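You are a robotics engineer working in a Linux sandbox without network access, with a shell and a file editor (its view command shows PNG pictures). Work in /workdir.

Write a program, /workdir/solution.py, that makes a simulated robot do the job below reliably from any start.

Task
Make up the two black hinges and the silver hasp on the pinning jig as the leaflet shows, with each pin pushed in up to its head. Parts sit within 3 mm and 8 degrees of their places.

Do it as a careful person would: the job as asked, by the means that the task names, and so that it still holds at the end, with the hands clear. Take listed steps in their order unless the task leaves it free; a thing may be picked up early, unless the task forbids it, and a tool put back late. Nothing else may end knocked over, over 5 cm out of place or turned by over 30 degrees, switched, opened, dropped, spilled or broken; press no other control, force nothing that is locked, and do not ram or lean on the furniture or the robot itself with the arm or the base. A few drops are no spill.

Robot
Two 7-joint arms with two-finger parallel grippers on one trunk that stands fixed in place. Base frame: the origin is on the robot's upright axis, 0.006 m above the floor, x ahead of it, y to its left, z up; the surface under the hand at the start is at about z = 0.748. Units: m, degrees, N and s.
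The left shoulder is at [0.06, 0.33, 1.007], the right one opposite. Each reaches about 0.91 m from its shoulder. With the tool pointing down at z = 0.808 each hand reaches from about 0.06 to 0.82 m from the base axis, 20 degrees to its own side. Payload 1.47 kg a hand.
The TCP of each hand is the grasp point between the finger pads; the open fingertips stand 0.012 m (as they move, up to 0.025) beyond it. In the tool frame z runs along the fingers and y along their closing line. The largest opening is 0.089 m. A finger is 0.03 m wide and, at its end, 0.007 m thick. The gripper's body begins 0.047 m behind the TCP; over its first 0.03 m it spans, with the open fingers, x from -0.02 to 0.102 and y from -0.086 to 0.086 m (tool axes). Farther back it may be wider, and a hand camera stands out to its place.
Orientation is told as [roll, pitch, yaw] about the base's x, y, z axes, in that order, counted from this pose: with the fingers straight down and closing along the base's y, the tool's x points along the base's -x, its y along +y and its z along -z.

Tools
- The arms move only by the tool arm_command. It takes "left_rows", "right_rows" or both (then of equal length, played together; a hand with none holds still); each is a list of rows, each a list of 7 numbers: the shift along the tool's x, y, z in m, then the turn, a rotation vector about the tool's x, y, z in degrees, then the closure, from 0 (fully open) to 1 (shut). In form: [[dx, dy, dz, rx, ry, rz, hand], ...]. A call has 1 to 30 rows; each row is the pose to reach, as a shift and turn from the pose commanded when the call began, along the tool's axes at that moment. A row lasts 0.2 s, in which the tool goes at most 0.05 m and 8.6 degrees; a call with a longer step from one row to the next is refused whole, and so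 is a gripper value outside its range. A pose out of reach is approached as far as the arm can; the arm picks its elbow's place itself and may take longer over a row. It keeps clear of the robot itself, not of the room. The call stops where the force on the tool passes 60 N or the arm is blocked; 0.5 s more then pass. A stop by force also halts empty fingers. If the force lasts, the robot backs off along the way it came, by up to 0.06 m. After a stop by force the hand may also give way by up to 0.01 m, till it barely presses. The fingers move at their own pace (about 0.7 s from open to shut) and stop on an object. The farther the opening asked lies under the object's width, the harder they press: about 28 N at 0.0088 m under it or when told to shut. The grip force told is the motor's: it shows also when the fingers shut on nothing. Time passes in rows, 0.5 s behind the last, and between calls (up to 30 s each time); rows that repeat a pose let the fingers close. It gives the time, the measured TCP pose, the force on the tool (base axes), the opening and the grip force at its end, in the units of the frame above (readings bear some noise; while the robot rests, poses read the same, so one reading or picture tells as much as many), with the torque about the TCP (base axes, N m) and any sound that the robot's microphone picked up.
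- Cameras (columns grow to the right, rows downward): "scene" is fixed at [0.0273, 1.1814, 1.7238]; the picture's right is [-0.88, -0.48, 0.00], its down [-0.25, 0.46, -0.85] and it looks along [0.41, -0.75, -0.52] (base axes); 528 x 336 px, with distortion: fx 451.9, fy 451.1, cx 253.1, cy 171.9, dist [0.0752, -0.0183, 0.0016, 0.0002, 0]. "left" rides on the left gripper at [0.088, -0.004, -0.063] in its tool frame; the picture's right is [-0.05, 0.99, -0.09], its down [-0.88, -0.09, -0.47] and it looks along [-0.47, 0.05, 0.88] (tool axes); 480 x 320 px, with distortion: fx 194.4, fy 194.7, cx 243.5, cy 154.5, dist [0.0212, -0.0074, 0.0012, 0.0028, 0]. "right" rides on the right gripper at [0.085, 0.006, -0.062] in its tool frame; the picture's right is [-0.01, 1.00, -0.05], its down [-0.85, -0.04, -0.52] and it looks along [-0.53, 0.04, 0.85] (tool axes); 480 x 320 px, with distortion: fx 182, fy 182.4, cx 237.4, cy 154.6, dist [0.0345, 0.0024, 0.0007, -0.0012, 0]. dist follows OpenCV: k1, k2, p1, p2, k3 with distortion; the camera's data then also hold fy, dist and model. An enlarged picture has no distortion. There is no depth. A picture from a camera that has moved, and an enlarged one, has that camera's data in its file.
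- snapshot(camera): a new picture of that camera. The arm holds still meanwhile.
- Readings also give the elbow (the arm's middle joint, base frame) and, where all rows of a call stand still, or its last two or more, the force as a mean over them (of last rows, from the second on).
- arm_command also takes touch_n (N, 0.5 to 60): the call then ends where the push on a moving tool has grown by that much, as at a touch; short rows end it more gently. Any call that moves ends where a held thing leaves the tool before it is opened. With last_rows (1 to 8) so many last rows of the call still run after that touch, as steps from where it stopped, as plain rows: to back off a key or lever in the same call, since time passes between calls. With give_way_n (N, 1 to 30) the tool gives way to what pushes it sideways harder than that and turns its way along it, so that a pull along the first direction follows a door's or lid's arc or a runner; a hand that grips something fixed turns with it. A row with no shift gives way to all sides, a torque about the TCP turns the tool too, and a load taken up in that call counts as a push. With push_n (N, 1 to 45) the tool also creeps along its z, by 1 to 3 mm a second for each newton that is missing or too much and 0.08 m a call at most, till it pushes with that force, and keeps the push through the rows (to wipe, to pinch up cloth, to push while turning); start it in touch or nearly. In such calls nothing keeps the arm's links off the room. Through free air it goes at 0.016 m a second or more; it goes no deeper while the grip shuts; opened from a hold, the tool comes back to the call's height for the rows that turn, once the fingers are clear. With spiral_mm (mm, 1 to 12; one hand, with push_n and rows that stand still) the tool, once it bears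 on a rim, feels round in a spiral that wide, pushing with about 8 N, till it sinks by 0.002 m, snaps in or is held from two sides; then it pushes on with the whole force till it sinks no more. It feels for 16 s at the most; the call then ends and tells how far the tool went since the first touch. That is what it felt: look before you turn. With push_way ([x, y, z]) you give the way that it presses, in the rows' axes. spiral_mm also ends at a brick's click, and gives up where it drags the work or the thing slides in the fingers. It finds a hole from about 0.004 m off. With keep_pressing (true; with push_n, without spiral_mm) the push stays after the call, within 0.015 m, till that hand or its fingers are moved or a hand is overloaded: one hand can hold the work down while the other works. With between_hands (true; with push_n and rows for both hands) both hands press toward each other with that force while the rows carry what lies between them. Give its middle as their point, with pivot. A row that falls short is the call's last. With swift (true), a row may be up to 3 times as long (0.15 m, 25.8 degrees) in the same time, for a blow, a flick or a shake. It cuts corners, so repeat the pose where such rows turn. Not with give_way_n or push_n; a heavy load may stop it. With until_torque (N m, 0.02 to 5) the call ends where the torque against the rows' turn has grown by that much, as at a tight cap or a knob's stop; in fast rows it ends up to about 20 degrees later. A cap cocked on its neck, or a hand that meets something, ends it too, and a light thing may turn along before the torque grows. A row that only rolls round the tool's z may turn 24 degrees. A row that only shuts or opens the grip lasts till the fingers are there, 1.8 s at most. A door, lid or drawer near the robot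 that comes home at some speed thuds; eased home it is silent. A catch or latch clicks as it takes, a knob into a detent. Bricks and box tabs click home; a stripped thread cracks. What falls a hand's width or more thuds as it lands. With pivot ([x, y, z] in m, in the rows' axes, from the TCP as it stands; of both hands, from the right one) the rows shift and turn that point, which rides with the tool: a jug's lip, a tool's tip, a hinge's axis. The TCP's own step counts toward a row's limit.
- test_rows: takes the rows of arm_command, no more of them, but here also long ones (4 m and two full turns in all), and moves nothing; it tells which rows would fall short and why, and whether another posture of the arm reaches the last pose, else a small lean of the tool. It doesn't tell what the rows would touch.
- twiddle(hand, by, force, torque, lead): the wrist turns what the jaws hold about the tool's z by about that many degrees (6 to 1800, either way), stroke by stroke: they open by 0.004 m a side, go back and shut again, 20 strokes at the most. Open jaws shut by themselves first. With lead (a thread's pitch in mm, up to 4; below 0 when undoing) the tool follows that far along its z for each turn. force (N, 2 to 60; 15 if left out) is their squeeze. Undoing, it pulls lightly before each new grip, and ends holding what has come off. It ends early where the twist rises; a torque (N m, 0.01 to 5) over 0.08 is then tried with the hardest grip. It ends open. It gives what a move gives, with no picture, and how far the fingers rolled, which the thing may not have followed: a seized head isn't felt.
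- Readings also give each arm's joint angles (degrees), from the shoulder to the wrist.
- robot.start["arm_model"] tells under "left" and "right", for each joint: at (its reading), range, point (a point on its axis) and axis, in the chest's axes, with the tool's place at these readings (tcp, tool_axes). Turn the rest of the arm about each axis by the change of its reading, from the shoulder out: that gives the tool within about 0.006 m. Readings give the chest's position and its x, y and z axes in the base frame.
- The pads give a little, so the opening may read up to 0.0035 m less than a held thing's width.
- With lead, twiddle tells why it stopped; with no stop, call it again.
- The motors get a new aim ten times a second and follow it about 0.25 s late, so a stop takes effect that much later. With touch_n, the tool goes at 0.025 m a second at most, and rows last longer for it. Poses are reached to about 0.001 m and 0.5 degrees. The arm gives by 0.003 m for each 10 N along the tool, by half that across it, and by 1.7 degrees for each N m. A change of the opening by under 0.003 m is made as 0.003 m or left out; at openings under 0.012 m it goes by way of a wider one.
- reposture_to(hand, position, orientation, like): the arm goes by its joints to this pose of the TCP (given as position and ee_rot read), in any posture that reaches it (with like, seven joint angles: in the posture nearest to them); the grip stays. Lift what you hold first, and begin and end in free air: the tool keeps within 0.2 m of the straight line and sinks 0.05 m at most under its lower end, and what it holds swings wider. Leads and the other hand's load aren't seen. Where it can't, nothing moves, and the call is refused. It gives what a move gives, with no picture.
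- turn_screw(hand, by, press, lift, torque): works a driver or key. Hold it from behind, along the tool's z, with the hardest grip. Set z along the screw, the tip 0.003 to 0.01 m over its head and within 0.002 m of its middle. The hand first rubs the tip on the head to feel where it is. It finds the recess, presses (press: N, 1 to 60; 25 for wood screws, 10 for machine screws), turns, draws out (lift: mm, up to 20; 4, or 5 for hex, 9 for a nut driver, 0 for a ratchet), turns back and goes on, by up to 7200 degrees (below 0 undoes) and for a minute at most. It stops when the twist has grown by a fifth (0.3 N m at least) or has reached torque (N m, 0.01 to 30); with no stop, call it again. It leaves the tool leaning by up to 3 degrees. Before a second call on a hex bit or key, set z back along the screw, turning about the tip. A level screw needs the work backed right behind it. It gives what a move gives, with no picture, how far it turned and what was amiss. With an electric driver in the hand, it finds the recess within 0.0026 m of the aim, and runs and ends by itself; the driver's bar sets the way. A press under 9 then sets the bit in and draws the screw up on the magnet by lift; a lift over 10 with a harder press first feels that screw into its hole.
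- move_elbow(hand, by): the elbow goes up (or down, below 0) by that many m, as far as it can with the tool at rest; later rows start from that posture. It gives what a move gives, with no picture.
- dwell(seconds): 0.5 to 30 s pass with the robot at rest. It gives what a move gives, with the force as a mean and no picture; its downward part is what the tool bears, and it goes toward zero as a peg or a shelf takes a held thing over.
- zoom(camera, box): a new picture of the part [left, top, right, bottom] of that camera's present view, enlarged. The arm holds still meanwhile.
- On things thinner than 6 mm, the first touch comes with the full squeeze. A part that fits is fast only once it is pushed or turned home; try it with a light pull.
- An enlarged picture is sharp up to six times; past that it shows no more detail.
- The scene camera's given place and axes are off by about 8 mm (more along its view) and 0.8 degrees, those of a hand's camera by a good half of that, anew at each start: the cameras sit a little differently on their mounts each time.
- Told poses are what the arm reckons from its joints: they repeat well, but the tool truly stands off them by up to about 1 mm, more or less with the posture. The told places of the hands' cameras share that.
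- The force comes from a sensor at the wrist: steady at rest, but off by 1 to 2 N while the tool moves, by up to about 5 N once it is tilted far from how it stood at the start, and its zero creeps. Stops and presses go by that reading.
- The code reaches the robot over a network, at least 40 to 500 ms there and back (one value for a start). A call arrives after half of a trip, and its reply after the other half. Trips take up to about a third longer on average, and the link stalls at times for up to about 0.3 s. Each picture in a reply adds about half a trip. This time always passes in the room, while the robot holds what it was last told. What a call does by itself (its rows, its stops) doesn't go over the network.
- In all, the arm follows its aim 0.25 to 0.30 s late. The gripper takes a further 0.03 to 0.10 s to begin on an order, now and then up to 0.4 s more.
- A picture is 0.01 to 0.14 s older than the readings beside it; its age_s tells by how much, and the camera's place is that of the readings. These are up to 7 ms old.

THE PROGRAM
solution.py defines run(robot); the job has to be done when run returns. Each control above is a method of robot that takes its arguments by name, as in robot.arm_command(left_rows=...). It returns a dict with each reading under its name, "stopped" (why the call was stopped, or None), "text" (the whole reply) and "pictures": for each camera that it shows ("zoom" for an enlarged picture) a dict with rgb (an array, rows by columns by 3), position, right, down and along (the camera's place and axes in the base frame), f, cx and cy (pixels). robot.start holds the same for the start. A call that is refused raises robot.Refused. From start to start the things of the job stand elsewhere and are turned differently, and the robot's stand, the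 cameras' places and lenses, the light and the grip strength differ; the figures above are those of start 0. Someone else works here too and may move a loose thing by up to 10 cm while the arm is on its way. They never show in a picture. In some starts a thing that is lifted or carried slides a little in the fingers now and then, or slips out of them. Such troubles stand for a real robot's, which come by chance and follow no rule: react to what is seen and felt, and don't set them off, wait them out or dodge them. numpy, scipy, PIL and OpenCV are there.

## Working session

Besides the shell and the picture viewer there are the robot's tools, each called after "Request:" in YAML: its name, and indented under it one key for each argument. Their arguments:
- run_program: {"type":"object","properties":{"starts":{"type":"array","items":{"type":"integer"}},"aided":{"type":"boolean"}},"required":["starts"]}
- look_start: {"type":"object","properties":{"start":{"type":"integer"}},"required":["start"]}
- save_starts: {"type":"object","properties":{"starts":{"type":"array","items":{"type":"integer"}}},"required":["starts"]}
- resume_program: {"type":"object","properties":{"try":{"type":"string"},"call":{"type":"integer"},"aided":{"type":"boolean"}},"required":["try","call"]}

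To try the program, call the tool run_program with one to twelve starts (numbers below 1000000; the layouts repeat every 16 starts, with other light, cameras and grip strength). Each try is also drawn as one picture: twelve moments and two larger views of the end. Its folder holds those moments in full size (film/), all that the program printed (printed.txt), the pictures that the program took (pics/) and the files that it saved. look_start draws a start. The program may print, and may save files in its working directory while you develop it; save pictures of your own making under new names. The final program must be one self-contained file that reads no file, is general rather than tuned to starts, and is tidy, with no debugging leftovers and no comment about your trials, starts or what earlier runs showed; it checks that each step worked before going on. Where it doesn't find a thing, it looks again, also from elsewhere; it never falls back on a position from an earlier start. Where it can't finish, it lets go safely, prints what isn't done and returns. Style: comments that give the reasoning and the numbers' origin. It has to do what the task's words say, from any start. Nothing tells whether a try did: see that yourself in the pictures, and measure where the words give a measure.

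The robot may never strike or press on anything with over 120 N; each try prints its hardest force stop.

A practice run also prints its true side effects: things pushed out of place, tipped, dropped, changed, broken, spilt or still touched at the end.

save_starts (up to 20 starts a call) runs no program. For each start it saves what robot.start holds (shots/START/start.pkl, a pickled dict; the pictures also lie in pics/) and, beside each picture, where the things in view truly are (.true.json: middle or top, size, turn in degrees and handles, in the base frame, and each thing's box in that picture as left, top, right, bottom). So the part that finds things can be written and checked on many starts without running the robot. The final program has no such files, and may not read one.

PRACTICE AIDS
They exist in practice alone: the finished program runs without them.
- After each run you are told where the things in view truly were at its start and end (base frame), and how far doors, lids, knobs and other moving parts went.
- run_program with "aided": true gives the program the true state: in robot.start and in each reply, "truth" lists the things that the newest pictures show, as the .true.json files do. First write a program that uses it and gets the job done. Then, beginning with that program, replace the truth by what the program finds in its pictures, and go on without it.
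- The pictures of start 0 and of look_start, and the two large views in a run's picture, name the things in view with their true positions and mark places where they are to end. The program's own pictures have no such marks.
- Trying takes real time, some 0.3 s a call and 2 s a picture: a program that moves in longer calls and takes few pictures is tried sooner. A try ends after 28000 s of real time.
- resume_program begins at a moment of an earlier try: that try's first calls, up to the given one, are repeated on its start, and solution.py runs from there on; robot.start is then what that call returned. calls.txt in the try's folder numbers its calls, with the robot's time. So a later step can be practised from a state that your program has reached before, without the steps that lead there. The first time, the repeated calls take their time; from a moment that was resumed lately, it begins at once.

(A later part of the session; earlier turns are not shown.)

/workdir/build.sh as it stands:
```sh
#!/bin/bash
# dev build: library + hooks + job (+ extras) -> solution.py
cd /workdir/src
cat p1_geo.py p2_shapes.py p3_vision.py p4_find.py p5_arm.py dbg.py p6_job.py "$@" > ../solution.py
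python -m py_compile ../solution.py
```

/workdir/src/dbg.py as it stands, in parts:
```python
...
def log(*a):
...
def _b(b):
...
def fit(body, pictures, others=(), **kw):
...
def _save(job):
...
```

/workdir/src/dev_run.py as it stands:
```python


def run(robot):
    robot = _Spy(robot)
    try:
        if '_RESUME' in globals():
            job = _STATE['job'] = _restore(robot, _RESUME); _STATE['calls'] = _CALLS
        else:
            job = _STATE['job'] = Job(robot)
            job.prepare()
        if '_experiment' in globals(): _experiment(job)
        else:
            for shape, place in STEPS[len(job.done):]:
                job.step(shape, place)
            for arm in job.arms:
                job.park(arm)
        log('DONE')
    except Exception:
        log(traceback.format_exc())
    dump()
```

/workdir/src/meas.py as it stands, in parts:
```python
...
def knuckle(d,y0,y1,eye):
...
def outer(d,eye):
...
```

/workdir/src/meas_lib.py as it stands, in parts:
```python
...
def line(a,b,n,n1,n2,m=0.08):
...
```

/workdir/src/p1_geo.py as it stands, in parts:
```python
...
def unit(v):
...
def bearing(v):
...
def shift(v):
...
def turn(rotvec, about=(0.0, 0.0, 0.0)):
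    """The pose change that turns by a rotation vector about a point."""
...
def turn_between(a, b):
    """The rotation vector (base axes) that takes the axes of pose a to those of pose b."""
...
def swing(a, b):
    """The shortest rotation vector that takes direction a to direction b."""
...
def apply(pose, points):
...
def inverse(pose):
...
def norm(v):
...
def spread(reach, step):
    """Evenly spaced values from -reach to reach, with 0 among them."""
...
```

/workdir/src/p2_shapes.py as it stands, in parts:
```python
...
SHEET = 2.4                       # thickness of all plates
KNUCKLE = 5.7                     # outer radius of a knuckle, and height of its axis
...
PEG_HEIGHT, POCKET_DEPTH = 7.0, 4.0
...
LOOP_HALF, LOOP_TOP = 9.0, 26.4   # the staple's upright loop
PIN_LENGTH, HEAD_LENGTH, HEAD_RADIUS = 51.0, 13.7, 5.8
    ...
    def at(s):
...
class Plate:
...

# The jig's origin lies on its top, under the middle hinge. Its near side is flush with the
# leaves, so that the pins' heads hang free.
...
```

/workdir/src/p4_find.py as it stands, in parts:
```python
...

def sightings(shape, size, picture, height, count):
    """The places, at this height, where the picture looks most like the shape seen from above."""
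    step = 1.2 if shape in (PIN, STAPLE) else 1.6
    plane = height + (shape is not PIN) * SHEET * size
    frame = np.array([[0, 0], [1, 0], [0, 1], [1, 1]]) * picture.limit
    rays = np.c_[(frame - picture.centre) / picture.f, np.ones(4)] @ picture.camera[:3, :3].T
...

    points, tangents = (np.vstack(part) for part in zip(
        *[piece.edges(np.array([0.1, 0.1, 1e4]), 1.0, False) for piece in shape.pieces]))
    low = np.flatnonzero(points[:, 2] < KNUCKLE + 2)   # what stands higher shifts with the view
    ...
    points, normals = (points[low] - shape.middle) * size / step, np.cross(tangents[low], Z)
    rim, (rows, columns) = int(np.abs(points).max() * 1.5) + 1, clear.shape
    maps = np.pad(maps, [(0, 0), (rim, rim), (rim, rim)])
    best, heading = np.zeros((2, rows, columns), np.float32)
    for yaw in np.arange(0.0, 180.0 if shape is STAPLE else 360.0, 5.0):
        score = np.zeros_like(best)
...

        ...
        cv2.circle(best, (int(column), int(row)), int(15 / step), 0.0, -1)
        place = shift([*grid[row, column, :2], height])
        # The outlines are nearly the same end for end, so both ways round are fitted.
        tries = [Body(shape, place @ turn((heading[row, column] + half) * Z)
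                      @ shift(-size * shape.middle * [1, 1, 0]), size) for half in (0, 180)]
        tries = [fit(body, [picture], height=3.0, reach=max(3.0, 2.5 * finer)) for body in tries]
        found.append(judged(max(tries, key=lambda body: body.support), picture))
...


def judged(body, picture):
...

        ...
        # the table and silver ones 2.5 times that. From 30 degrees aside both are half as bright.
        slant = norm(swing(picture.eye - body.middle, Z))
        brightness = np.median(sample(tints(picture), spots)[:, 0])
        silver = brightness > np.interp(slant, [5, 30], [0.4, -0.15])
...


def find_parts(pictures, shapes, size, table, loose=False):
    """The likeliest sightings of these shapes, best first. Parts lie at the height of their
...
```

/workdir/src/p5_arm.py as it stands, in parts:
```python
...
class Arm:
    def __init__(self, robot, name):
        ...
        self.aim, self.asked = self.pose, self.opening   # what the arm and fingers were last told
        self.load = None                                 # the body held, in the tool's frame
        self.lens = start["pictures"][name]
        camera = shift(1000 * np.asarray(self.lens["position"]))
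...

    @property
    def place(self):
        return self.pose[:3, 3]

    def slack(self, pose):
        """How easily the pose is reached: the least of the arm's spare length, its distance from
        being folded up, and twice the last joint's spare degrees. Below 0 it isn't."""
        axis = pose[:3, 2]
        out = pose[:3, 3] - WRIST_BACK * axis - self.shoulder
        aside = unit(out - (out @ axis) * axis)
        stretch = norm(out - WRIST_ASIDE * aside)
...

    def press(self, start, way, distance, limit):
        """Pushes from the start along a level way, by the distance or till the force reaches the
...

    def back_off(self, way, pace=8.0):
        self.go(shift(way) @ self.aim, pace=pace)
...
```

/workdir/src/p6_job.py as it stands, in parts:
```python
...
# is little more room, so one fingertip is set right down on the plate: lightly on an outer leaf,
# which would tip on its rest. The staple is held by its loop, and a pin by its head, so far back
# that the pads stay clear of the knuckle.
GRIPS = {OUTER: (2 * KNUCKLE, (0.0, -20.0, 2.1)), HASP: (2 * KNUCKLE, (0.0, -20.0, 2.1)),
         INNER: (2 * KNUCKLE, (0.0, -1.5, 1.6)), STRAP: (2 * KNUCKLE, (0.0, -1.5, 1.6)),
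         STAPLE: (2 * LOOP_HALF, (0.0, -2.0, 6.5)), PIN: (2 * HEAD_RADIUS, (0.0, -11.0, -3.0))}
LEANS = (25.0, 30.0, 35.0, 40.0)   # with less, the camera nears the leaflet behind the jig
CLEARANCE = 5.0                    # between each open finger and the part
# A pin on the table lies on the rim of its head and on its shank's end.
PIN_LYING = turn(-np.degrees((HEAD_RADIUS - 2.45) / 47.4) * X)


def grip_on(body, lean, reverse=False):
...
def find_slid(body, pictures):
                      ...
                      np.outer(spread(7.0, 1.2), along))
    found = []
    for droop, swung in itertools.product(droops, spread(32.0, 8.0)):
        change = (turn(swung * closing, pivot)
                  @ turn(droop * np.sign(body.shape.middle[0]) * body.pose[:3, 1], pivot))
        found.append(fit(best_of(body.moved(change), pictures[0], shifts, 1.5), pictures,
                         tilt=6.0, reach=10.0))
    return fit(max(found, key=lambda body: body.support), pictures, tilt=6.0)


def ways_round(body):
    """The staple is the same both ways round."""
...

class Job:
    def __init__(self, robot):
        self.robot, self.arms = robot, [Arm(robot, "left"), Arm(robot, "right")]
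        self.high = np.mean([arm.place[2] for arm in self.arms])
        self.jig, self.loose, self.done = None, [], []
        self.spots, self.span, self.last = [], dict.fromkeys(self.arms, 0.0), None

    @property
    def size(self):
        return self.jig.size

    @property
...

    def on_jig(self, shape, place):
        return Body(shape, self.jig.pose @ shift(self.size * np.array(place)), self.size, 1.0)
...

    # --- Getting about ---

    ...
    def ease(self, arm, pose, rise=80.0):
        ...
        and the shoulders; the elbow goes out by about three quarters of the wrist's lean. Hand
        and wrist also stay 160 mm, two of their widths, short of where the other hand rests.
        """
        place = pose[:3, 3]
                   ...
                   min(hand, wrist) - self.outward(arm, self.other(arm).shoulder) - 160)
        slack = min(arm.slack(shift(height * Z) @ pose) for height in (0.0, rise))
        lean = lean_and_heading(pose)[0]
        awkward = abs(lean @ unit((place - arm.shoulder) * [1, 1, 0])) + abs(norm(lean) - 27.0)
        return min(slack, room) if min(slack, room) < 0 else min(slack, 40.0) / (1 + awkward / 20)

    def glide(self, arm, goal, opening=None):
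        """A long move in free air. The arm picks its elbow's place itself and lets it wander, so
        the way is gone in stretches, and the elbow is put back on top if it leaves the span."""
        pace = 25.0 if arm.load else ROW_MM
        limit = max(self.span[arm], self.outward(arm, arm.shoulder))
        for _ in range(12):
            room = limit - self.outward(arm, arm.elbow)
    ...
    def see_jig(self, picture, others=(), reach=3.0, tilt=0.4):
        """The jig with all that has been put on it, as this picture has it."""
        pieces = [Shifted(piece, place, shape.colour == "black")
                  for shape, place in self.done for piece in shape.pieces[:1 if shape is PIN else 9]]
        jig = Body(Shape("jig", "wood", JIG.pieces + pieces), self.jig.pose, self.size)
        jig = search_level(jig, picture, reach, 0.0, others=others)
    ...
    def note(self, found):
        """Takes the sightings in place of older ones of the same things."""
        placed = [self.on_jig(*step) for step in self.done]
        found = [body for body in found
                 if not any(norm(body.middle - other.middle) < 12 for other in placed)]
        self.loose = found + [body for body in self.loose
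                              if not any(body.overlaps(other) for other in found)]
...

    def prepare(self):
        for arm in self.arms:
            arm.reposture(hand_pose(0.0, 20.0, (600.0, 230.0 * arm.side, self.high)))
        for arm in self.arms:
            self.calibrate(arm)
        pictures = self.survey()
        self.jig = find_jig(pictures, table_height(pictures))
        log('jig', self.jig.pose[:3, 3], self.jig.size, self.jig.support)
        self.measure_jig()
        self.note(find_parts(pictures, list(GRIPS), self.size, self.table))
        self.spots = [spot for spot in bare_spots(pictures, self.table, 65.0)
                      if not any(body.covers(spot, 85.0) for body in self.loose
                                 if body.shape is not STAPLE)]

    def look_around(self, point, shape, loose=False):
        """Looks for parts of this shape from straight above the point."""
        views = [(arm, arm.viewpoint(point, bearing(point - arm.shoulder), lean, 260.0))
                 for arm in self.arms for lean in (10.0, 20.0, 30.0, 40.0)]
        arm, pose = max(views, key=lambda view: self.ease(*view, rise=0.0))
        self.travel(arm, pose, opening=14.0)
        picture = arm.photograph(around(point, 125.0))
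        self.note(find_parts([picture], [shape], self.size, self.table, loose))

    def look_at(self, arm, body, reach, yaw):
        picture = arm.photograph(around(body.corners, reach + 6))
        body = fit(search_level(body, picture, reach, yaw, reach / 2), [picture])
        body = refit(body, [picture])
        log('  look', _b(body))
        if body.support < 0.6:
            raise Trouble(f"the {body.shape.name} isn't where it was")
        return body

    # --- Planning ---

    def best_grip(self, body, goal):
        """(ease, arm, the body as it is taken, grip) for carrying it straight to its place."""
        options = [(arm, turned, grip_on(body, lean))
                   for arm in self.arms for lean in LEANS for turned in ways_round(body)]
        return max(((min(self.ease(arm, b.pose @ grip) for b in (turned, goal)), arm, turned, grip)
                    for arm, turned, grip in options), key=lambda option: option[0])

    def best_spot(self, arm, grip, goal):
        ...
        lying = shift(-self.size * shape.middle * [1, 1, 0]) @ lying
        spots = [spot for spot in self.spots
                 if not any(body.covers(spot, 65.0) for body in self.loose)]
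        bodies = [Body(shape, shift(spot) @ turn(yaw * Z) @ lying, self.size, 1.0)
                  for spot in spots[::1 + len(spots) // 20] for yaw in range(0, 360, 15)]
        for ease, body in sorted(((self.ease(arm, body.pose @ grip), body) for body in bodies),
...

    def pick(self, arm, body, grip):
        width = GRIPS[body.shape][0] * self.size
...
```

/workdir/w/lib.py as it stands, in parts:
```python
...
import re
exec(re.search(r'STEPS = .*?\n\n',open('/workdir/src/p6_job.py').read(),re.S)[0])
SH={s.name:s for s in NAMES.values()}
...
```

View /workdir/w/a.png

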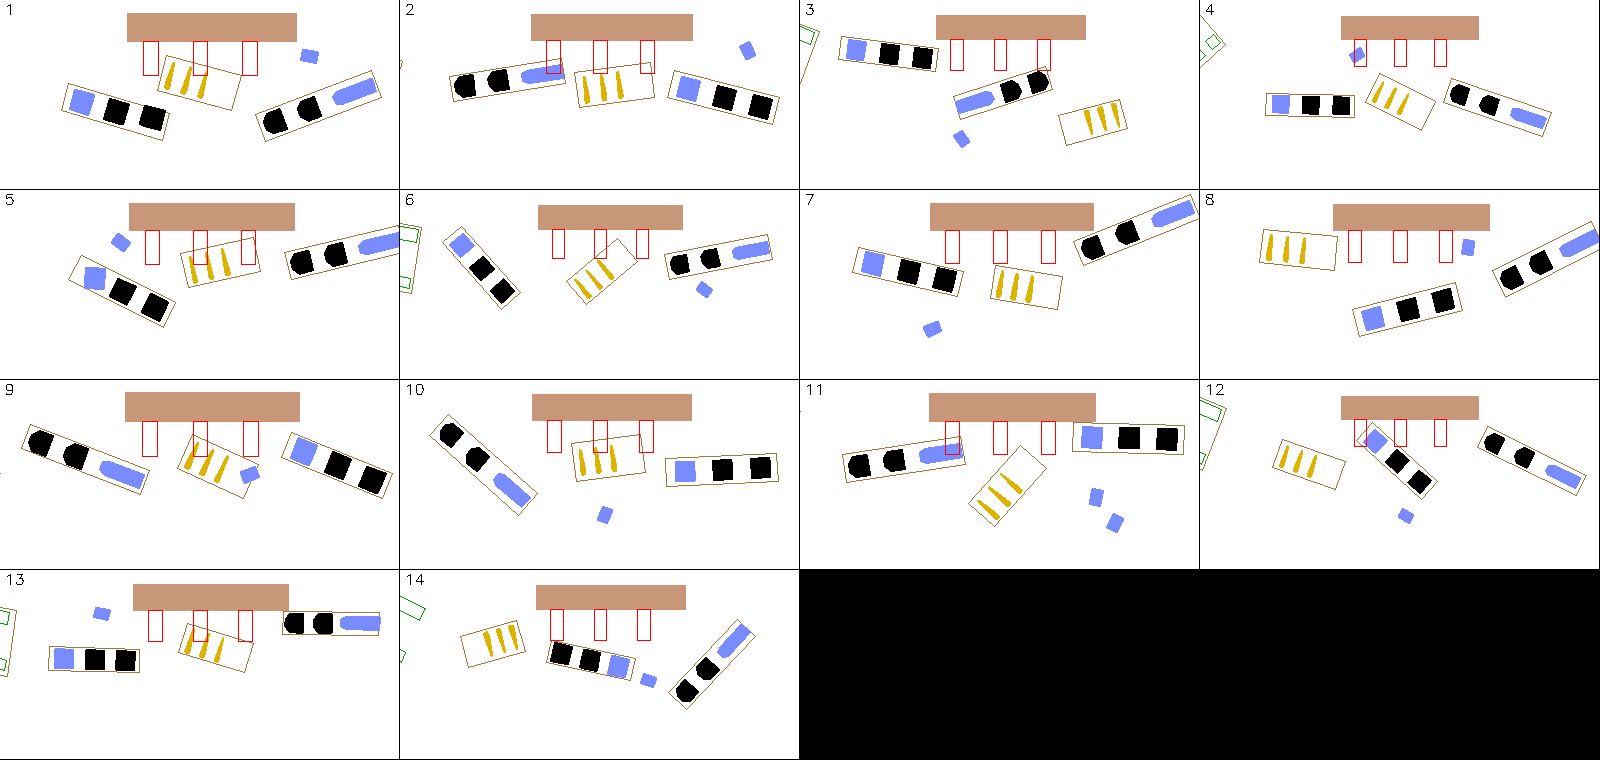

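```bash
cd /workdir; cp src/p6_job.py src/p6_old.py; python - <<'E'
def rep(a,b):
    global s
    assert s.count(a)==1,(s.count(a),a)
    s=s.replace(a,b)
def cut(a,b,new):
    global s
    i=s.index(a); j=s.index(b,i) if b else len(s); s=s[:i]+new+s[j:]

# ---------------- finding
s=open('/workdir/src/p4_find.py').read()
rep('''def sightings(shape, size, picture, height, count):
    """The places, at this height, where the picture looks most like the shape seen from above."""
    step = 1.2 if shape in (PIN, STAPLE) else 1.6
    plane = height + (shape is not PIN) * SHEET * size
''','''def sightings(shape, size, picture, height, count, posture=np.eye(4)):
    """The places, at this height, where the picture looks most like the shape seen from above."""
    step = 1.2 if shape in (PIN, STAPLE) else 1.6
    centre = shape.middle * [1, 1, 0] + (shape is not PIN) * SHEET * Z
    plane = height + centre[2] * size
''')
cut('''    points, tangents = (np.vstack(part) for part in zip(
        *[piece.edges(np.array''','    rim, (rows, columns)','''    eye = apply(inverse(posture), [0.1, 0.1, 1e4])
    points, tangents = (np.vstack(part) for part in zip(
        *[piece.edges(eye, 1.0, False) for piece in shape.pieces]))
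    low = np.flatnonzero((points[:, 2] < KNUCKLE + 2) | (eye[2] < 0))   # tops shift with the view
    low = low[np.linspace(0, len(low) - 1, 64).astype(int)]
    points = apply(posture, points[low] - centre) * size / step
    normals = np.cross(apply(posture, tangents[low]), Z)
''')
rep("for yaw in np.arange(0.0, 180.0 if shape is STAPLE else 360.0, 5.0):","for yaw in np.arange(0.0, 360.0, 5.0):")
cut("        place = shift([*grid[row, column, :2], height])","        tries = [fit(body",'''        # The outlines are nearly the same end for end, so both ways round are fitted.
        tries = [Body(shape, shift(grid[row, column]) @ turn((heading[row, column] + half) * Z)
                      @ posture @ shift(-size * centre), size) for half in (0, 180)]
''')
rep("        slant = norm(swing(picture.eye - body.middle, Z))\n","        slant = norm(swing(picture.eye - body.middle, Z)) + 2 * min(body.tilt, 180 - body.tilt)\n")
cut("def find_parts(",None,'''def distinct(bodies, least):
    """The best of each group of sightings that lie on one another, best first."""
    kept = []
    for body in sorted(bodies, key=lambda body: -body.support):
        if body.support > least and not any(body.overlaps(other) for other in kept):
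            kept.append(body)
    return kept


def find_parts(pictures, size, table):
    """The parts that lie level on their rests."""
    return distinct([body for picture in pictures for shape, height in REST_HEIGHT.items()
                     for body in sightings(shape, size, picture, table + height * size, 4)], 0.55)


def fallen_postures(shape):
    """How a part may lie after a fall: leaning on something, or on another face."""
    if shape is PIN:
        return [turn(angle * X) for angle in (-30, -15, 15, 30)]
    if shape is STAPLE:   # on its side, it rests on an edge of its plate and on its loop
        return [turn(rotvec) for rotvec in (20 * X, 20 * Y, 126 * X, 107 * Y)]
    leaning = [turn(angle * unit(np.array([x, y, 0.0]))) for angle in (17, 34)
               for x, y in itertools.product((-1, 0, 1), repeat=2) if x or y]
    # Upside down, a leaf rests on its knuckle and its far edge.
    far = max(shape.hull[:, 0], key=abs)
    over = turn((180 - np.degrees((2 * KNUCKLE - SHEET) / far)) * Y)
    return leaning + [turn(25 * axis) @ over for axis in (0 * X, X, -X, Y, -Y)]


def find_loose(pictures, shape, size, table, postures):
    """Parts of this shape at any height, from two pictures: what is sighted in one is slid along
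    the line of sight until it matches the other too."""
    found = []
    heights = (0.0, 12.0, 24.0, 34.0) if len(postures) == 1 else (8.0, 28.0)
    for (first, second), posture, height in itertools.product(
            (pictures, pictures[::-1]), postures, heights):
        for body in sightings(shape, size, first, table + height * size, 3, posture):
            if body.support > 0.4:
                sight = np.outer(spread(30.0, 1.5), unit(body.middle - first.eye))
                body = best_of(body, second, combined([np.eye(4)], sight), 1.5)
                level = fit(body, pictures)
                free = fit(fit(body, pictures, tilt=10.0), pictures, tilt=10.0, reach=3.0)
                found.append(judged(unrolled(free if free.support > level.support + 0.06
                                             else level), first))
    return distinct([body for body in found if body.corners[:, 2].min() > table - 8], 0.65)
''')
open('/workdir/src/p4_find.py','w').write(s)

# ---------------- shapes
s=open('/workdir/src/p2_shapes.py').read()
rep('''    @property
    def corners(self):''','''    @property
    def tilt(self):
        return norm(swing(Z, self.pose[:3, 2]))

    @property
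    def corners(self):''')
rep('''# The jig's origin lies on its top''','''
def unrolled(body):
    """A pin's roll means nothing; it is told with its x axis level."""
    if body.shape is not PIN:
        return body
    pose = body.pose.copy()
    pose[:3, 0] = unit(np.cross(pose[:3, 1], Z))
    pose[:3, 2] = np.cross(pose[:3, 0], pose[:3, 1])
    return Body(PIN, pose, body.size, body.support)


# The jig's origin lies on its top''')
open('/workdir/src/p2_shapes.py','w').write(s)

# ---------------- arm
s=open('/workdir/src/p5_arm.py').read()
cut('    def press(self','    def back_off','''    def pushing(self, start, way, offset=(0.0, 0.0, 0.0)):
        """Pushes from the start along a level way, and yields distance and force step by step.

        The outstretched arm bends downwards by about 0.3 mm for each N of such a push, so each
        step also aims back at the line. Once in touch, the line moves over by the offset, and it
        gives a little to what pushes it sideways. A step of 1 mm adds about 1.5 N; with a part
        in the fingers they are kept small, since a jerk would break the grip.
        """
        rest, step, moved, given = self.force, 2.0, np.zeros(3), np.zeros(3)
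        gone, push = (self.place - start[:3, 3]) @ way, 0.0
        for _ in range(90):
            on_line = shift(gone * way + moved + given) @ start
            change = (shift(step * way + 0.8 * (on_line[:3, 3] - self.place))
                      @ turn(0.5 * turn_between(self.pose, on_line), self.aim[:3, 3]))
            if self.play([change @ self.aim] * 2):
                return
            gone, before = (self.place - start[:3, 3]) @ way, push
            push = (rest - self.force) @ way
            log('   push %.1f %.1f N' % (gone, push), self.place - start[:3, 3] - gone * way, self.force - rest + push * way, self.opening)
            yield gone, push
            if push > 1.5:
                moved += np.clip(offset - moved, -2.5, 2.5)
                given = np.clip(given + 0.1 * (self.force - rest + push * way), -1.5, 1.5)
                step = 0.8 if self.load else 2.5 if abs(push - before) < 1.0 else 1.5

    def relax(self):
        self.play([self.pose] * 2)

''')
open('/workdir/src/p5_arm.py','w').write(s)

# ---------------- job
s=open('/workdir/src/p6_job.py').read()
rep('''The staple is held by its loop, and a pin by its head, so far back
# that the pads stay clear of the knuckle.''','''The staple is held by its loop, and a pin by its head, with pad
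# to spare behind and below it for when the push makes it slide.''')
rep("PIN: (2 * HEAD_RADIUS, (0.0, -11.0, -3.0))","PIN: (2 * HEAD_RADIUS, (0.0, -13.5, -4.8))")
rep('''CLEARANCE = 5.0                    # between each open finger and the part
''','''CLEARANCE = 5.0                    # between each open finger and the part
MOST_TROUBLES = 8                  # in a row, before the job is given up
# The front of the gripper's body, from the robot's description, less the opened fingers' links.
PALM = Block([-20.0, 102.0], [-55.0, 55.0], [-47.0]).hull
''')
cut("class Job:","    @property\n    def size",'''class Job:
    def __init__(self, robot):
        self.robot, self.arms = robot, [Arm(robot, "left"), Arm(robot, "right")]
        self.high = np.mean([arm.place[2] for arm in self.arms])
        self.jig, self.goals, self.done = None, [], []   # goals: the parts in their places
        self.loose, self.spots = [], []                  # parts seen lying; bare table
        self.lost = []                                   # parts as they were when last known
        self.span = dict.fromkeys(self.arms, 0.0)        # how far the work reaches to each side
        self.troubles, self.dice = 0, np.random.default_rng(0)

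''')
cut("    def on_jig(self","    # --- Getting about",'''    @property
    def to_do(self):
        return [goal for goal in self.goals if goal not in self.done]

    def leaves_of(self, goal):
        """The two leaves of the joint that the goal belongs to."""
        return [leaf for leaf in self.goals if leaf.shape not in (PIN, STAPLE)
                and abs(leaf.local(goal.pose[:3, 3])[0]) < 1]

''')
cut("        slack = min(arm.slack(shift(height","    def glide",'''        slack = min(arm.slack(shift(height * Z) @ pose) for height in (0.0, rise))
        least = min(slack, room, apply(pose, PALM)[:, 2].min() - self.table - 27.0)
        if least < 0:
            return least
        lean = lean_and_heading(pose)[0]
        awkward = abs(lean @ unit((place - arm.shoulder) * [1, 1, 0])) + abs(norm(lean) - 27.0)
        # After repeated trouble the ranking is shaken, so that other grips and views get a turn.
        luck = self.dice.uniform(0.4, 1.0) if self.troubles > 1 else 1.0
        return luck * min(slack, 40.0) / (1 + awkward / 20)

''')
rep('''where the other hand rests.
        """''','''where the other hand rests,
        and the palm stays above the rests.
        """''')
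rep('''        pieces = [Shifted(piece, place, shape.colour == "black")
                  for shape, place in self.done for piece in shape.pieces[:1 if shape is PIN else 9]]
''','''        pieces = [Shifted(piece, self.jig.local(part.pose[:3, 3]), part.shape.colour == "black")
                  for part in self.done for piece in part.shape.pieces
                  if piece is not PIN.pieces[1]]   # the shank is inside the knuckles
''')
rep('''        placed = [self.on_jig(*step) for step in self.done]
        found = [body for body in found
                 if not any(norm(body.middle - other.middle) < 12 for other in placed)]
''','''        found = [body for body in found if not among(body, self.done)]
''')
rep('''def ways_round(body):''','''def among(body, others):
    return any(norm(body.middle - other.middle) < 12 for other in others)


def ways_round(body):''')
cut("    def prepare(self):","    def look_at",'''    def prepare(self):
        """Finds the jig and the parts. After trouble it looks from other places."""
        for arm in self.arms:
            if arm.place[2] < self.high - 120:
                arm.back_off(60 * Z - 30 * X, ROW_MM)
            arm.reposture(hand_pose(0.0, 20.0, (600.0, 230.0 * arm.side, self.high)))
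        for arm in self.arms:
            self.calibrate(arm)
        pictures = self.survey(bool(self.troubles) * self.dice.uniform(-35.0, 15.0, 2))
        self.jig = find_jig(pictures, table_height(pictures))
        if self.jig is None:
            raise Trouble("the pictures don't show the jig")
        log('jig', self.jig.pose[:3, 3], self.jig.size, self.jig.support)
        self.measure_jig()
        self.note(find_parts(pictures, self.size, self.table))
        self.spots = [spot for spot in bare_spots(pictures, self.table, 65.0)
                      if not any(body.covers(spot, 85.0) for body in self.loose
                                 if body.shape is not STAPLE)]
        self.goals = [Body(shape, self.jig.pose @ shift(self.size * np.array(place)), self.size)
                      for shape, place in STEPS]

    def view(self, point, distance, arms=None):
        """(ease, arm, pose) for looking down on the point."""
        views = [(arm, arm.viewpoint(point, bearing(point - arm.shoulder), lean, distance))
                 for arm in arms or self.arms for lean in (15.0, 22.0, 30.0, 40.0)]
        return max(((self.ease(*view, rise=0.0), *view) for view in views), key=lambda v: v[0])

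    def look_around(self, point, shape):
        """The nearest part of this shape that isn't known yet; None if there is none. The two
        pictures reach farther than the 10 cm by which someone may have moved it."""
        ease, arm, pose = self.view(point, 260.0)
        if ease < 0:
            return None
        beside = max((pose @ shift(aside * Y) for aside in (-70.0, 70.0)),
                     key=lambda other: self.ease(arm, other, rise=0.0))
        pictures = []
        for view in (pose, beside):
            self.travel(arm, view, opening=14.0)
            pictures.append(arm.photograph(around(point, 125.0)))
        for postures in ([np.eye(4)], fallen_postures(shape)):
            found = find_loose(pictures, shape, self.size, self.table, postures)
            log('  found', *[_b(b) for b in found])
            new = [body for body in found if not among(body, self.loose + self.done)
                   and (body.support > 0.8 or len(postures) > 1)]
            self.note(new)
            new = [body for body in new if body.shape is shape]
            if new:
                return min(new, key=lambda body: norm(body.middle - point) - 300 * body.support)
        return None

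    def forget(self, body):
        """Strikes the part from those known to lie about; it will be sought from there."""
        self.loose = [other for other in self.loose if norm(other.middle - body.middle) > 1]
        self.lost.append(body)

    def locate(self, goal):
        """A part for the goal, freshly seen. One that has gone astray is sought first. Then comes
        one that lies in a pin's way, or else the handiest. Last, the whole table is searched."""
        shape = goal.shape
        needed = sum(other.shape is shape for other in self.to_do)
        near = goal.middle
        for _ in range(6):
            noted = [body for body in self.loose if body.shape is shape][:needed]
            astray = [body for body in self.lost if body.shape is shape]
            if not astray and not noted:
                break
            body = astray[-1] if astray else max(noted, key=lambda body: (
                any(self.in_way(body, pin) for pin in self.to_do), self.best_grip(body, goal)[0]))
            self.forget(body)
            found, near = self.look_around(body.middle, shape), body.middle
            self.lost = [other for other in self.lost if other is not body]
            if found:
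                return found
        points = level_grid(self.table + 15, 160.0, (380.0, 780.0), (-560.0, 561.0)).reshape(-1, 3)
        for point in sorted(points, key=lambda point: norm(point - near)):
            found = self.look_around(point, shape)
            if found:
                return found
        raise Trouble(f"no {shape.name} is to be seen")

''')
rep('''        body = refit(body, [picture])
        log('  look\'''','''        body = unrolled(refit(body, [picture]))
        log('  look\'''')
rep('''    def best_grip(self, body, goal):''','''    def in_way(self, body, goal):
        """Whether the body stands in the lane that the fingers take to push this pin in."""
        x, y, z = (self.size * goal.local(body.corners)).T
        back = (PIN_LENGTH + HEAD_LENGTH) * self.size + 20
        high = (z > -11.0) & (-back < y) & (y < 0)
        return bool(goal.shape is PIN and high.any()
                    and x[high].min() < PAD_HALF + 3 and x[high].max() > -PAD_HALF - 3)

    def free_spots(self):
        spots = [spot for spot in self.spots
                 if not any(body.covers(spot, 65.0) for body in self.loose)]
        return spots[::1 + len(spots) // 20]

    def best_grip(self, body, goal):''')
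rep('''        spots = [spot for spot in self.spots
                 if not any(body.covers(spot, 65.0) for body in self.loose)]
        bodies = [''','''        bodies = [''')
rep("for spot in spots[::1 + len(spots) // 20] for yaw","for spot in self.free_spots() for yaw")
cut("    def pick(self",None,'''    def pick(self, arm, body, grip, width=None):
        """Takes the part up, after two looks from ever closer."""
        width = (width or GRIPS[body.shape][0]) * self.size
        self.forget(body)
        self.travel(arm, shift(55 * Z) @ body.pose @ grip, opening=width + 2 * CLEARANCE)
        body = self.look_at(arm, body, 12.0, 8.0)
        pose = body.pose @ grip
        up = unit(Z - pose[2, 1] * pose[:3, 1])   # the hand comes down in the plane of its pads
        tips = apply(pose, [[x, 0.0, fingertip_reach(width)] for x in (-PAD_HALF, PAD_HALF)])
        hover = (body.corners @ up).max() - (tips @ up).min() + 4
        arm.go(shift(hover * up) @ pose)
        body = self.look_at(arm, body, 2.0, 0.0)
        arm.settle(shift(hover * up) @ body.pose @ grip)
        blocked = arm.feel(-(hover - 2.5) * up, pace=2.0)
        log('   TOUCHED' * blocked)
        if (arm.pose - body.pose @ grip)[2, 3] > 5.0:
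            raise Trouble(f"something is in the fingers' way at the {body.shape.name}")
        arm.rest_at(body.pose @ grip)
        log('   grip miss', arm.place - (body.pose @ grip)[:3, 3], arm.force)
        arm.set_opening(0.0)
        log('   gripped', arm.opening, width, arm.force, _STATE['reply'][arm.name + '_grip_force'])
        arm.load, arm.width = body.moved(inverse(arm.pose)), width
        if not width - 2.0 < arm.opening < width + 1.5:
            self.let_go(arm)
            raise Trouble(f"the fingers missed the {body.shape.name}")
        self.lost.pop()
        arm.back_off(20 * Z)

    def let_go(self, arm):
        arm.set_opening(max(arm.width, arm.opening) + 2 * CLEARANCE)
        arm.load = None
        arm.back_off(30 * Z)

    def put_down(self, arm, pose):
        """Lowers the hand to the pose, till it touches, and tells where it left the part."""
        self.travel(arm, shift(25 * Z) @ pose)
        if not arm.feel(-19 * Z, pace=3.0):
            arm.feel(-12 * Z)
        lying = arm.load.moved(arm.pose)
        lying = lying.moved(shift((self.table - lying.corners[:, 2].min()) * Z))
        log('   put down', arm.place - pose[:3, 3], arm.force)
        self.loose.insert(0, lying)
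        self.let_go(arm)
        return lying

    def stage(self, body, goal):
        """Lays the part on the table, turned so that one grip serves from there to the jig."""
        options = [(arm, grip_on(body, lean, reverse)) for arm in self.arms
                   for lean in (-15.0, 10.0, 25.0, 40.0) for reverse in (False, True)]
        best = (0.0, None)
        for ease, arm, grip in sorted(((self.ease(arm, body.pose @ grip), arm, grip)
                                       for arm, grip in options), key=lambda option: -option[0]):
            if ease > best[0]:
                onward, lying = self.best_spot(arm, grip, goal)
                best = max(best, (min(ease, onward), arm, grip, lying), key=lambda plan: plan[0])
        if best[1] is None:
            raise Trouble(f"the {body.shape.name} is out of reach")
        _, arm, grip, lying = best
        log('  STAGE', best[0], arm.name, lean_and_heading(body.pose @ grip), lying.middle, bearing(lying.pose[:3, 0]))
        self.pick(arm, body, grip)
        return self.put_down(arm, lying.pose @ grip)

    def lay_flat(self, body):
        """A leaf that leans on its knuckle leaves no room for the pinch, and a part on another
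        face can't be placed. It is taken across its plate, turned upright about the closing line
        as far as the hand can lean, and let down on the table, where it tips the rest of the way.
        """
        low, high = body.shape.pieces[0].hull.min(0), body.shape.pieces[0].hull.max(0)
        across = int(body.shape is not STAPLE or abs(body.pose[2, 1]) < abs(body.pose[2, 0]))
        along = np.eye(3)[1 - across] * min(12.0, 0.3 * (high - low)[1 - across])
        point = max(body.at((low + high) / 2 + [along, -along]), key=lambda p: p[2])
        depth = np.clip(point[2] - body.corners[:, 2].min() - 1.0, 3.0, 7.0)
        width, plans = (high - low)[across], []
        for arm, side, lean in itertools.product(self.arms, (-1, 1), (-22.0, 5.0, 25.0)):
            closing = side * body.pose[:3, across]
            heading = bearing(closing) + 90
            lowest = [-PAD_HALF * np.clip(lean / 25, -0.8, 0.8), 0, fingertip_reach(width * self.size)]
            pose = (shift(point) @ turn(swing(closing * [1, 1, 0], closing))
                    @ hand_pose(heading, lean, -depth * Z) @ shift(np.negative(lowest)))
            turning = np.clip(swing(body.pose[:3, 2], Z) @ closing, -15.0 - lean, 66.0 - lean)
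            ease = self.ease(arm, pose)
            for spot, aside in itertools.product(self.free_spots() * int(ease > 0), (-75, 0, 75)):
                end = hand_pose(bearing(spot - arm.shoulder) + aside, lean + turning)
                left = body.moved(end @ inverse(pose))
                floor = min(left.corners[:, 2].min(), apply(end, finger_shape(50).hull)[:, 2].min())
                end = shift(spot - [*left.middle[:2], floor]) @ end
                if self.ease(arm, end) > 0:
                    # One that won't tip upright yet is left crosswise, open to a grip from both sides.
                    score = min(ease, self.ease(arm, end)) + abs(aside) * (left.tilt > 85)
                    plans.append((score - 2 * max(left.tilt, 35.0), arm, pose, end))
        if not plans:
            raise Trouble(f"the fallen {body.shape.name} is out of reach")
        _, arm, pose, end = max(plans, key=lambda plan: plan[0])
        log('  LAYFLAT', arm.name, lean_and_heading(pose), lean_and_heading(end), body.moved(end @ inverse(pose)).tilt)
        self.pick(arm, body, inverse(body.pose) @ pose, width)
        self.forget(self.put_down(arm, end))

    def fetch(self, goal):
        """Takes up a part for the goal with a grip that serves at the jig. Tells the arm."""
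        for _ in range(4):
            body = self.locate(goal)
            rise = np.sign(body.shape.middle[0]) * body.pose[2, 0]   # of a plate, from its knuckle
            if body.tilt < 55 and (body.shape in (PIN, STAPLE) or rise < 0.15):
                break
            self.lay_flat(body)
        else:
            raise Trouble(f"the {goal.shape.name} won't lie flat")
        if self.best_grip(body, goal)[0] < 2 + 2 * self.troubles:
            body = self.stage(body, goal)
        ease, arm, body, grip = self.best_grip(body, goal)
        log('  carry', ease, arm.name, lean_and_heading(body.pose @ grip))
        self.pick(arm, body, grip)
        return arm

    # --- At the jig ---

    def watch(self, arm, goal):
        """Brings the other hand to where it sees a pin from the side, since the working hand's
        camera looks down on it and can't tell its height well. Tells whether it got there."""
        watcher = self.other(arm)
        aside = watcher.side * np.cross(Z, self.ahead)
        views = [shift(goal.pose[:3, 3] + far * aside - back * self.ahead + 130 * Z)
                 @ turn(-roll * watcher.side * self.ahead) @ hand_pose(bearing(self.ahead), 20.0)
                 for far in (240.0, 280.0, 330.0) for back in (70.0, 110.0) for roll in (15.0, 25.0)]
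        view = max(views, key=lambda pose: self.ease(watcher, pose, rise=0.0))
        if self.ease(watcher, view, rise=0.0) < 0:
            return False
        if norm(watcher.aim - view) > 0.01:
            watcher.go(view)
        return True

    def jig_pictures(self, arm, region, hiding, watched):
        """Pictures of the region by this hand, and by the other if it watches, set on the jig."""
        pictures = [self.register(arm.photograph(around(region, 16)), hiding)]
        if watched:
            side = self.other(arm).photograph(around(region, 22))
            pictures.append(self.register(side, [*hiding, pictures[0].fingers], reach=8.0))
        return pictures

    def see_load(self, arm, goal, watched):
        """Where the held part is against the jig."""
        body = arm.load.moved(arm.pose)
        pictures = self.jig_pictures(arm, np.vstack([body.corners, goal.corners]), [body], watched)
        body, fingers = arm.load.moved(pictures[0].tool), [pictures[0].fingers]
        if watched:
            seen = fit(fit(body, pictures, fingers, tilt=8.0, reach=12.0), pictures, fingers,
                       tilt=8.0)
        else:
            seen = refit(body, pictures)
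        if seen.support < 0.8:
            slid = find_slid(body, pictures)
            log('  SLID?', _b(seen), _b(slid))
            seen = slid if slid.support > seen.support + 0.1 else seen
        log('  held', _b(seen), 'slid', body.local(seen.middle) - body.shape.middle, turn_between(body.pose, seen.pose) @ body.pose[:3, :3], arm.opening)
        if seen.support < 0.55:
            raise Trouble(f"the {body.shape.name} has shifted in the fingers")
        arm.load = unrolled(seen).moved(inverse(pictures[0].tool))
        return unrolled(seen)

    def line_up(self, arm, target, goal, watched=False):
        """Brings the held part to the target. Tells where it is then, in the tool's frame."""
        for _ in range(4):
            seen = self.see_load(arm, goal, watched)
            held = seen.moved(inverse(arm.pose))
            pose = target.pose @ inverse(held.pose)
            lean = np.degrees(np.arcsin(pose[:3, 2] @ self.ahead))
            if not LEANS[0] - 10 < lean < LEANS[-1] + 12 or arm.slack(pose) < -5:
                raise Trouble(f"the {goal.shape.name} has turned too far in the fingers")
            arm.settle(pose)
            if np.linalg.norm(seen.corners - target.corners, axis=1).max() < 3.0:
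                break
        return held

    def seat(self, arm, goal):
        """Lowers a leaf over its pegs, or the staple into its pocket. The arm isn't as exact as
        the pocket and the strap's slot are tight, so where the part stops short it is moved round
        in a small circle under a light push."""
        rim = {STRAP: LOOP_TOP - POCKET_DEPTH, STAPLE: POCKET_DEPTH}.get(goal.shape, PEG_HEIGHT)
        above = goal.moved(shift((rim * self.size + 4) * Z))
        self.travel(arm, shift(8 * Z) @ above.pose @ inverse(arm.load.pose))
        held = self.line_up(arm, above, goal)

        def height():
            return held.moved(arm.pose).pose[2, 3] - goal.pose[2, 3]

        for radius in (0.8, 1.3, 1.8, 2.4):
            arm.feel(-(height() + 3.0) * Z, pace=1.2)
            log('   seat', goal.local(held.moved(arm.pose).pose[:3, 3]), arm.force)
            if height() < 1.2 or not arm.holds:
                break
            arm.play([shift(apply(turn(angle * Z), radius * X) - 0.7 * Z) @ arm.aim
                      for angle in range(0, 400, 30)] + [arm.aim])
        if height() > 5.0:
            raise Trouble(f"the {goal.shape.name} doesn't go down into its place")
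        self.lost.append(goal)
        self.let_go(arm)
        arm.back_off(-35 * self.ahead, ROW_MM)

    def check(self, arm, goals):
        """Looks whether these parts sit in their places, and ticks their steps off or back on."""
        picture = arm.photograph(around(np.vstack([goal.corners for goal in goals]), 18))
        self.register(picture, [goal for goal in goals if goal not in self.done])
        for goal in goals:
            body = refit(goal, [picture], {*self.done, *goals} - {goal})
            log('  placed', _b(body), goal.local(body.pose[:3, 3]), turn_between(goal.pose, body.pose))
            # A little within the task's 3 mm and 8 degrees.
            self.tick(goal, body.support > 0.55 and norm(body.middle - goal.middle) < 2.2
                      and norm(turn_between(body.pose, goal.pose)) < 6.0)

    def tick(self, goal, in_place):
        if goal in self.done and not in_place:
            self.done.remove(goal)
            self.lost.append(goal)
        elif goal not in self.done and in_place:
            self.done.append(goal)
            self.lost = [body for body in self.lost if body.shape is not goal.shape]

    def start_pin(self, arm, goal):
        """Sets the pin into the first knuckle. Its friction builds up over the first 9 mm and may
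        be more than the pads can pass on, so they push only until they slide."""
        lead = 5.0
        ready = goal.moved(shift(-(PIN_LENGTH * self.size + lead) * self.ahead))
        self.travel(arm, shift(8 * Z - 3 * self.ahead) @ ready.pose @ inverse(arm.load.pose))
        watched = self.watch(arm, goal)
        for _ in range(3):
            start = ready.pose @ inverse(self.line_up(arm, ready, goal, watched).pose)
            depth, most = -lead, 0.0
            for gone, push in arm.pushing(start, self.ahead):
                if push < most - 4.0:
                    break
                depth, most = gone - lead, max(most, push)
                if depth > 14.0 * self.size or push > (9.0 if depth < 1.9 else 30.0):
                    break
            arm.relax()
            if depth > 3.0 or not arm.holds:
                self.lost.append(ready.moved(shift(-20 * Z)))   # where it would fall
                self.let_go(arm)
                return
            arm.go(start, pace=3.0)   # it has met the knuckle's face
        raise Trouble("the pin doesn't go into the knuckle")

    def see_pin(self, arm, goal, watched):
        """The pin as it sticks in the joint. It is loose in the bore, and droops by up to 20
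        degrees while only its tip is in."""
        length, leaves = PIN_LENGTH * self.size, self.leaves_of(goal)
        region = np.vstack([goal.corners, goal.corners - (length - 8) * self.ahead])
        pictures = self.jig_pictures(arm, region, [goal], watched)
        hiding = [*leaves, pictures[0].fingers]
        shifts = combined([np.eye(4)], np.outer(spread(2.5, 0.5), self.ahead),
                          np.outer(spread(2.0, 0.5), goal.pose[:3, 0]))
        free = dict(height=1.0, tilt=5.0) if watched else dict(height=0.0)
        found = []
        for gap, droop in itertools.product(np.arange(0.0, length, 4.0), (0.0, 7.0, 14.0, 21.0)):
            if not droop or (watched and gap > length - 20):
                pin = goal.moved(turn(droop * goal.pose[:3, 0], goal.pose[:3, 3])
                                 @ shift(-gap * self.ahead))
                pin = best_of(pin, pictures[0], shifts, 1.0, hiding)
                found.append(fit(pin, pictures, hiding, yaw=2.0, reach=7.0, **free))
        # Of a pin that is nearly home little is seen, and so little may match by chance.
        pin = max(found, key=lambda pin: pin.support + 0.1 * norm(pin.middle - goal.middle) / length)
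        log('  gap %.2f' % ((goal.middle - pin.middle) @ self.ahead), _b(pin))
        return pin

    def push_home(self, pin, goal, limit):
        """Pushes on the end of the pin's head with the tip of a shut finger, which can't slip, and
        lifts the head level as soon as it bears. The hand is as upright as its reach allows, so
        that the other finger's tip stays above the rests. Tells the arm."""
        end, home = (body.at([0.0, -HEAD_LENGTH, 0.3]) for body in (pin, goal))
        gap, plans = (home - end) @ self.ahead, []
        for arm, lean, side in itertools.product(self.arms, range(10, 41, 5), (-1, 1)):
            pose = (shift(end - 4 * self.ahead) @ turn(lean * goal.pose[:3, 0])
                    @ hand_pose(bearing(self.ahead) + 90 * side, 0.0)
                    @ shift([0, -side * FINGER_THICKNESS, -fingertip_reach(0.0)]))
            # The arm gives by 0.7 mm for each N, so it has to aim that far beyond.
            ease = self.ease(arm, shift((gap + 4 + 0.7 * limit) * self.ahead) @ pose, rise=30.0)
            plans.append((ease - 2 * lean if ease > 3 else ease - 100, arm, pose))
        _, arm, start = max(plans, key=lambda plan: plan[0])
        log('  PUSH', arm.name, lean_and_heading(start))
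        self.travel(arm, shift(20 * Z) @ start, opening=0.0)
        if not arm.feel(-20 * Z, pace=2.5):
            arm.settle(start)
        above = arm.place[2] - start[2, 3] + 0.5 * bool(arm.stopped)
        if above > 3.5:
            raise Trouble("something lies behind the pin's head")
        for gone, push in arm.pushing(shift(above * Z) @ start, self.ahead,
                                      home - end - gap * self.ahead - above * Z):
            if push > limit or gone > gap + 8:
                break
        arm.relax()
        arm.back_off(-5 * self.ahead)
        return arm

    def finish_pin(self, arm, goal):
        """Pushes a started pin in up to its head, harder each time that a look shows a gap."""
        far_out = True
        for limit in (30.0, 38.0, 46.0, 52.0, None):
            pin = self.see_pin(arm, goal, far_out and self.watch(arm, goal))
            gap = (goal.middle - pin.middle) @ self.ahead
            if not far_out and (pin.support < 0.7 or gap > 0.6 * PIN_LENGTH * self.size):
                pin = self.see_pin(arm, goal, self.watch(arm, goal))
                gap = (goal.middle - pin.middle) @ self.ahead
            if pin.support < 0.6 or gap < 0.8:
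                self.tick(goal, pin.support >= 0.6)
                return
            if limit:
                arm, far_out = self.look_down(goal, self.push_home(pin, goal, limit)), False
        raise Trouble("the pin doesn't go in up to its head")

    def look_down(self, goal, arm=None):
        """Takes a hand, this one if it can, to where it sees the goal's place. Tells the arm."""
        point = goal.pose[:3, 3] - 10 * self.ahead
        view = self.view(point, 150.0, arm and [arm])
        _, arm, pose = view if view[0] > 0 else self.view(point, 150.0)
        self.travel(arm, pose, opening=20.0)
        return arm

    # --- The steps ---

    def inspect(self, arm, goal):
        """Sees whether the step is done, and whether the joint's other parts still sit."""
        if goal.shape is PIN:
            self.finish_pin(arm, goal)
            arm = min(self.arms, key=lambda arm: norm(arm.place - goal.middle))
        goals = [leaf for leaf in self.leaves_of(goal) if leaf in self.done or leaf is goal]
        self.check(arm, goals or [goal])

    def clear_way(self, goal):
        """Moves parts out of a pin's lane, but for one pin: that one will be used."""
        bodies = [body for body in self.loose if body.support > 0.75 and self.in_way(body, goal)]
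        pins = [body for body in bodies if body.shape is PIN]
        for body in bodies:
            later = [other for other in self.to_do if other.shape is body.shape]
            if later and body not in pins[:1]:
                log('  CLEAR', _b(body))
                self.stage(body, later[-1])

    def free_hands(self):
        """After trouble: lays down what a hand still holds, and notes where one has lost a part."""
        for arm in self.arms:
            if arm.load and arm.holds:
                goal = next(goal for goal in self.to_do if goal.shape is arm.load.shape)
                grip = grip_on(arm.load, LEANS[0])
                lying = self.best_spot(arm, grip, goal)[1]
                if lying is None:
                    raise Trouble("there is no bare spot on the table")
                self.forget(self.put_down(arm, lying.pose @ grip))
            elif arm.load:
                body = arm.load.moved(arm.pose)
                self.lost.append(body.moved(shift((self.table + 15 - body.middle[2]) * Z)))
                self.let_go(arm)

    def step(self):
        """Does the first step that is still to be done."""
        goal = self.to_do[0]
        log('STEP', self.goals.index(goal), goal.shape.name, _save(self))
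        self.free_hands()
        if any(body.shape is goal.shape and goal.covers(body.middle, 45.0) for body in self.lost):
            self.inspect(self.look_down(goal), goal)   # it may have got there after all
            if self.to_do[:1] != [goal]:
                return
        self.clear_way(goal)
        arm = self.fetch(goal)
        (self.start_pin if goal.shape is PIN else self.seat)(arm, goal)
        self.inspect(arm, goal)
        if goal not in self.done:
            raise Trouble(f"the {goal.shape.name} doesn't sit in its place")

    def work(self):
        """Goes through the steps, trying again after trouble. Tells why it gave up, if it did."""
        most = -1
        while not self.goals or self.to_do:
            try:
                self.step() if self.goals else self.prepare()
                why = "parts keep leaving their places"
            except (Trouble, self.robot.Refused) as trouble:
                why = str(trouble)
                log('TROUBLE', why)
            progress = len(self.done) if self.goals else -1
            self.troubles, most = 0 if progress > most else self.troubles + 1, max(most, progress)
            if self.troubles >= MOST_TROUBLES:
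                return why
        return None
''')
rep('''        found.append(fit(best_of(body.moved(change), pictures[0], shifts, 1.5), pictures,
                         tilt=6.0, reach=10.0))
    return fit(max(found, key=lambda body: body.support), pictures, tilt=6.0)''','''        found.append(fit(best_of(body.moved(change), pictures[0], shifts, 1.5), pictures, fingers,
                         tilt=6.0, reach=10.0))
    return fit(max(found, key=lambda body: body.support), pictures, fingers, tilt=6.0)''')
rep('''    found = []
    for droop, swung''','''    found, fingers = [], [pictures[0].fingers]
    for droop, swung''')
open('/workdir/src/p6_job.py','w').write(s)

s=open('/workdir/src/p5_arm.py').read()
rep("        self.load = None                                 # the body held, in the tool's frame\n","        self.load, self.width = None, 0.0                # the body held, in the tool's frame\n")
rep('''    def slack(self, pose):''','''    @property
    def holds(self):
        return self.opening > 0.35 * self.width   # a pin's shank is 0.42 of its head

    def slack(self, pose):''')
open('/workdir/src/p5_arm.py','w').write(s)

s=open('/workdir/src/dev_run.py').read()
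rep("            job.prepare()\n","")
rep('''            for shape, place in STEPS[len(job.done):]:
                job.step(shape, place)
''','''            log('RESULT', job.work())
''')
open('/workdir/src/dev_run.py','w').write(s)
E
cat > w/sum.sh <<'E'
#!/bin/bash
# sum.sh RUNNO : short digest of each try's log
for d in /workdir/runs/$1_start*; do echo "== $(basename $d) steps $(grep -c STEP $d/log.txt) stages $(grep -c STAGE $d/log.txt) tucks $(grep -c TUCK $d/log.txt) gaps $(grep -o 'gap [-0-9.]*' $d/log.txt | cut -c5- | tr '\n' ' ') $(grep RESULT $d/log.txt)"
grep -E "${2:-TROUBLE|SLID|TOUCHED|Error|ELBOW right|LAYFLAT|CLEAR}" $d/log.txt | sed -E 's/; the commanded pose.*//; s/ [0-9]+s\]/]/; s/  +/ /g; s/the (left|right) arm was stopped: //' | cut -c1-${4:-130} | head -${3:-12}; done
E
./build.sh dev_run.py
```

```text
(no output)
```

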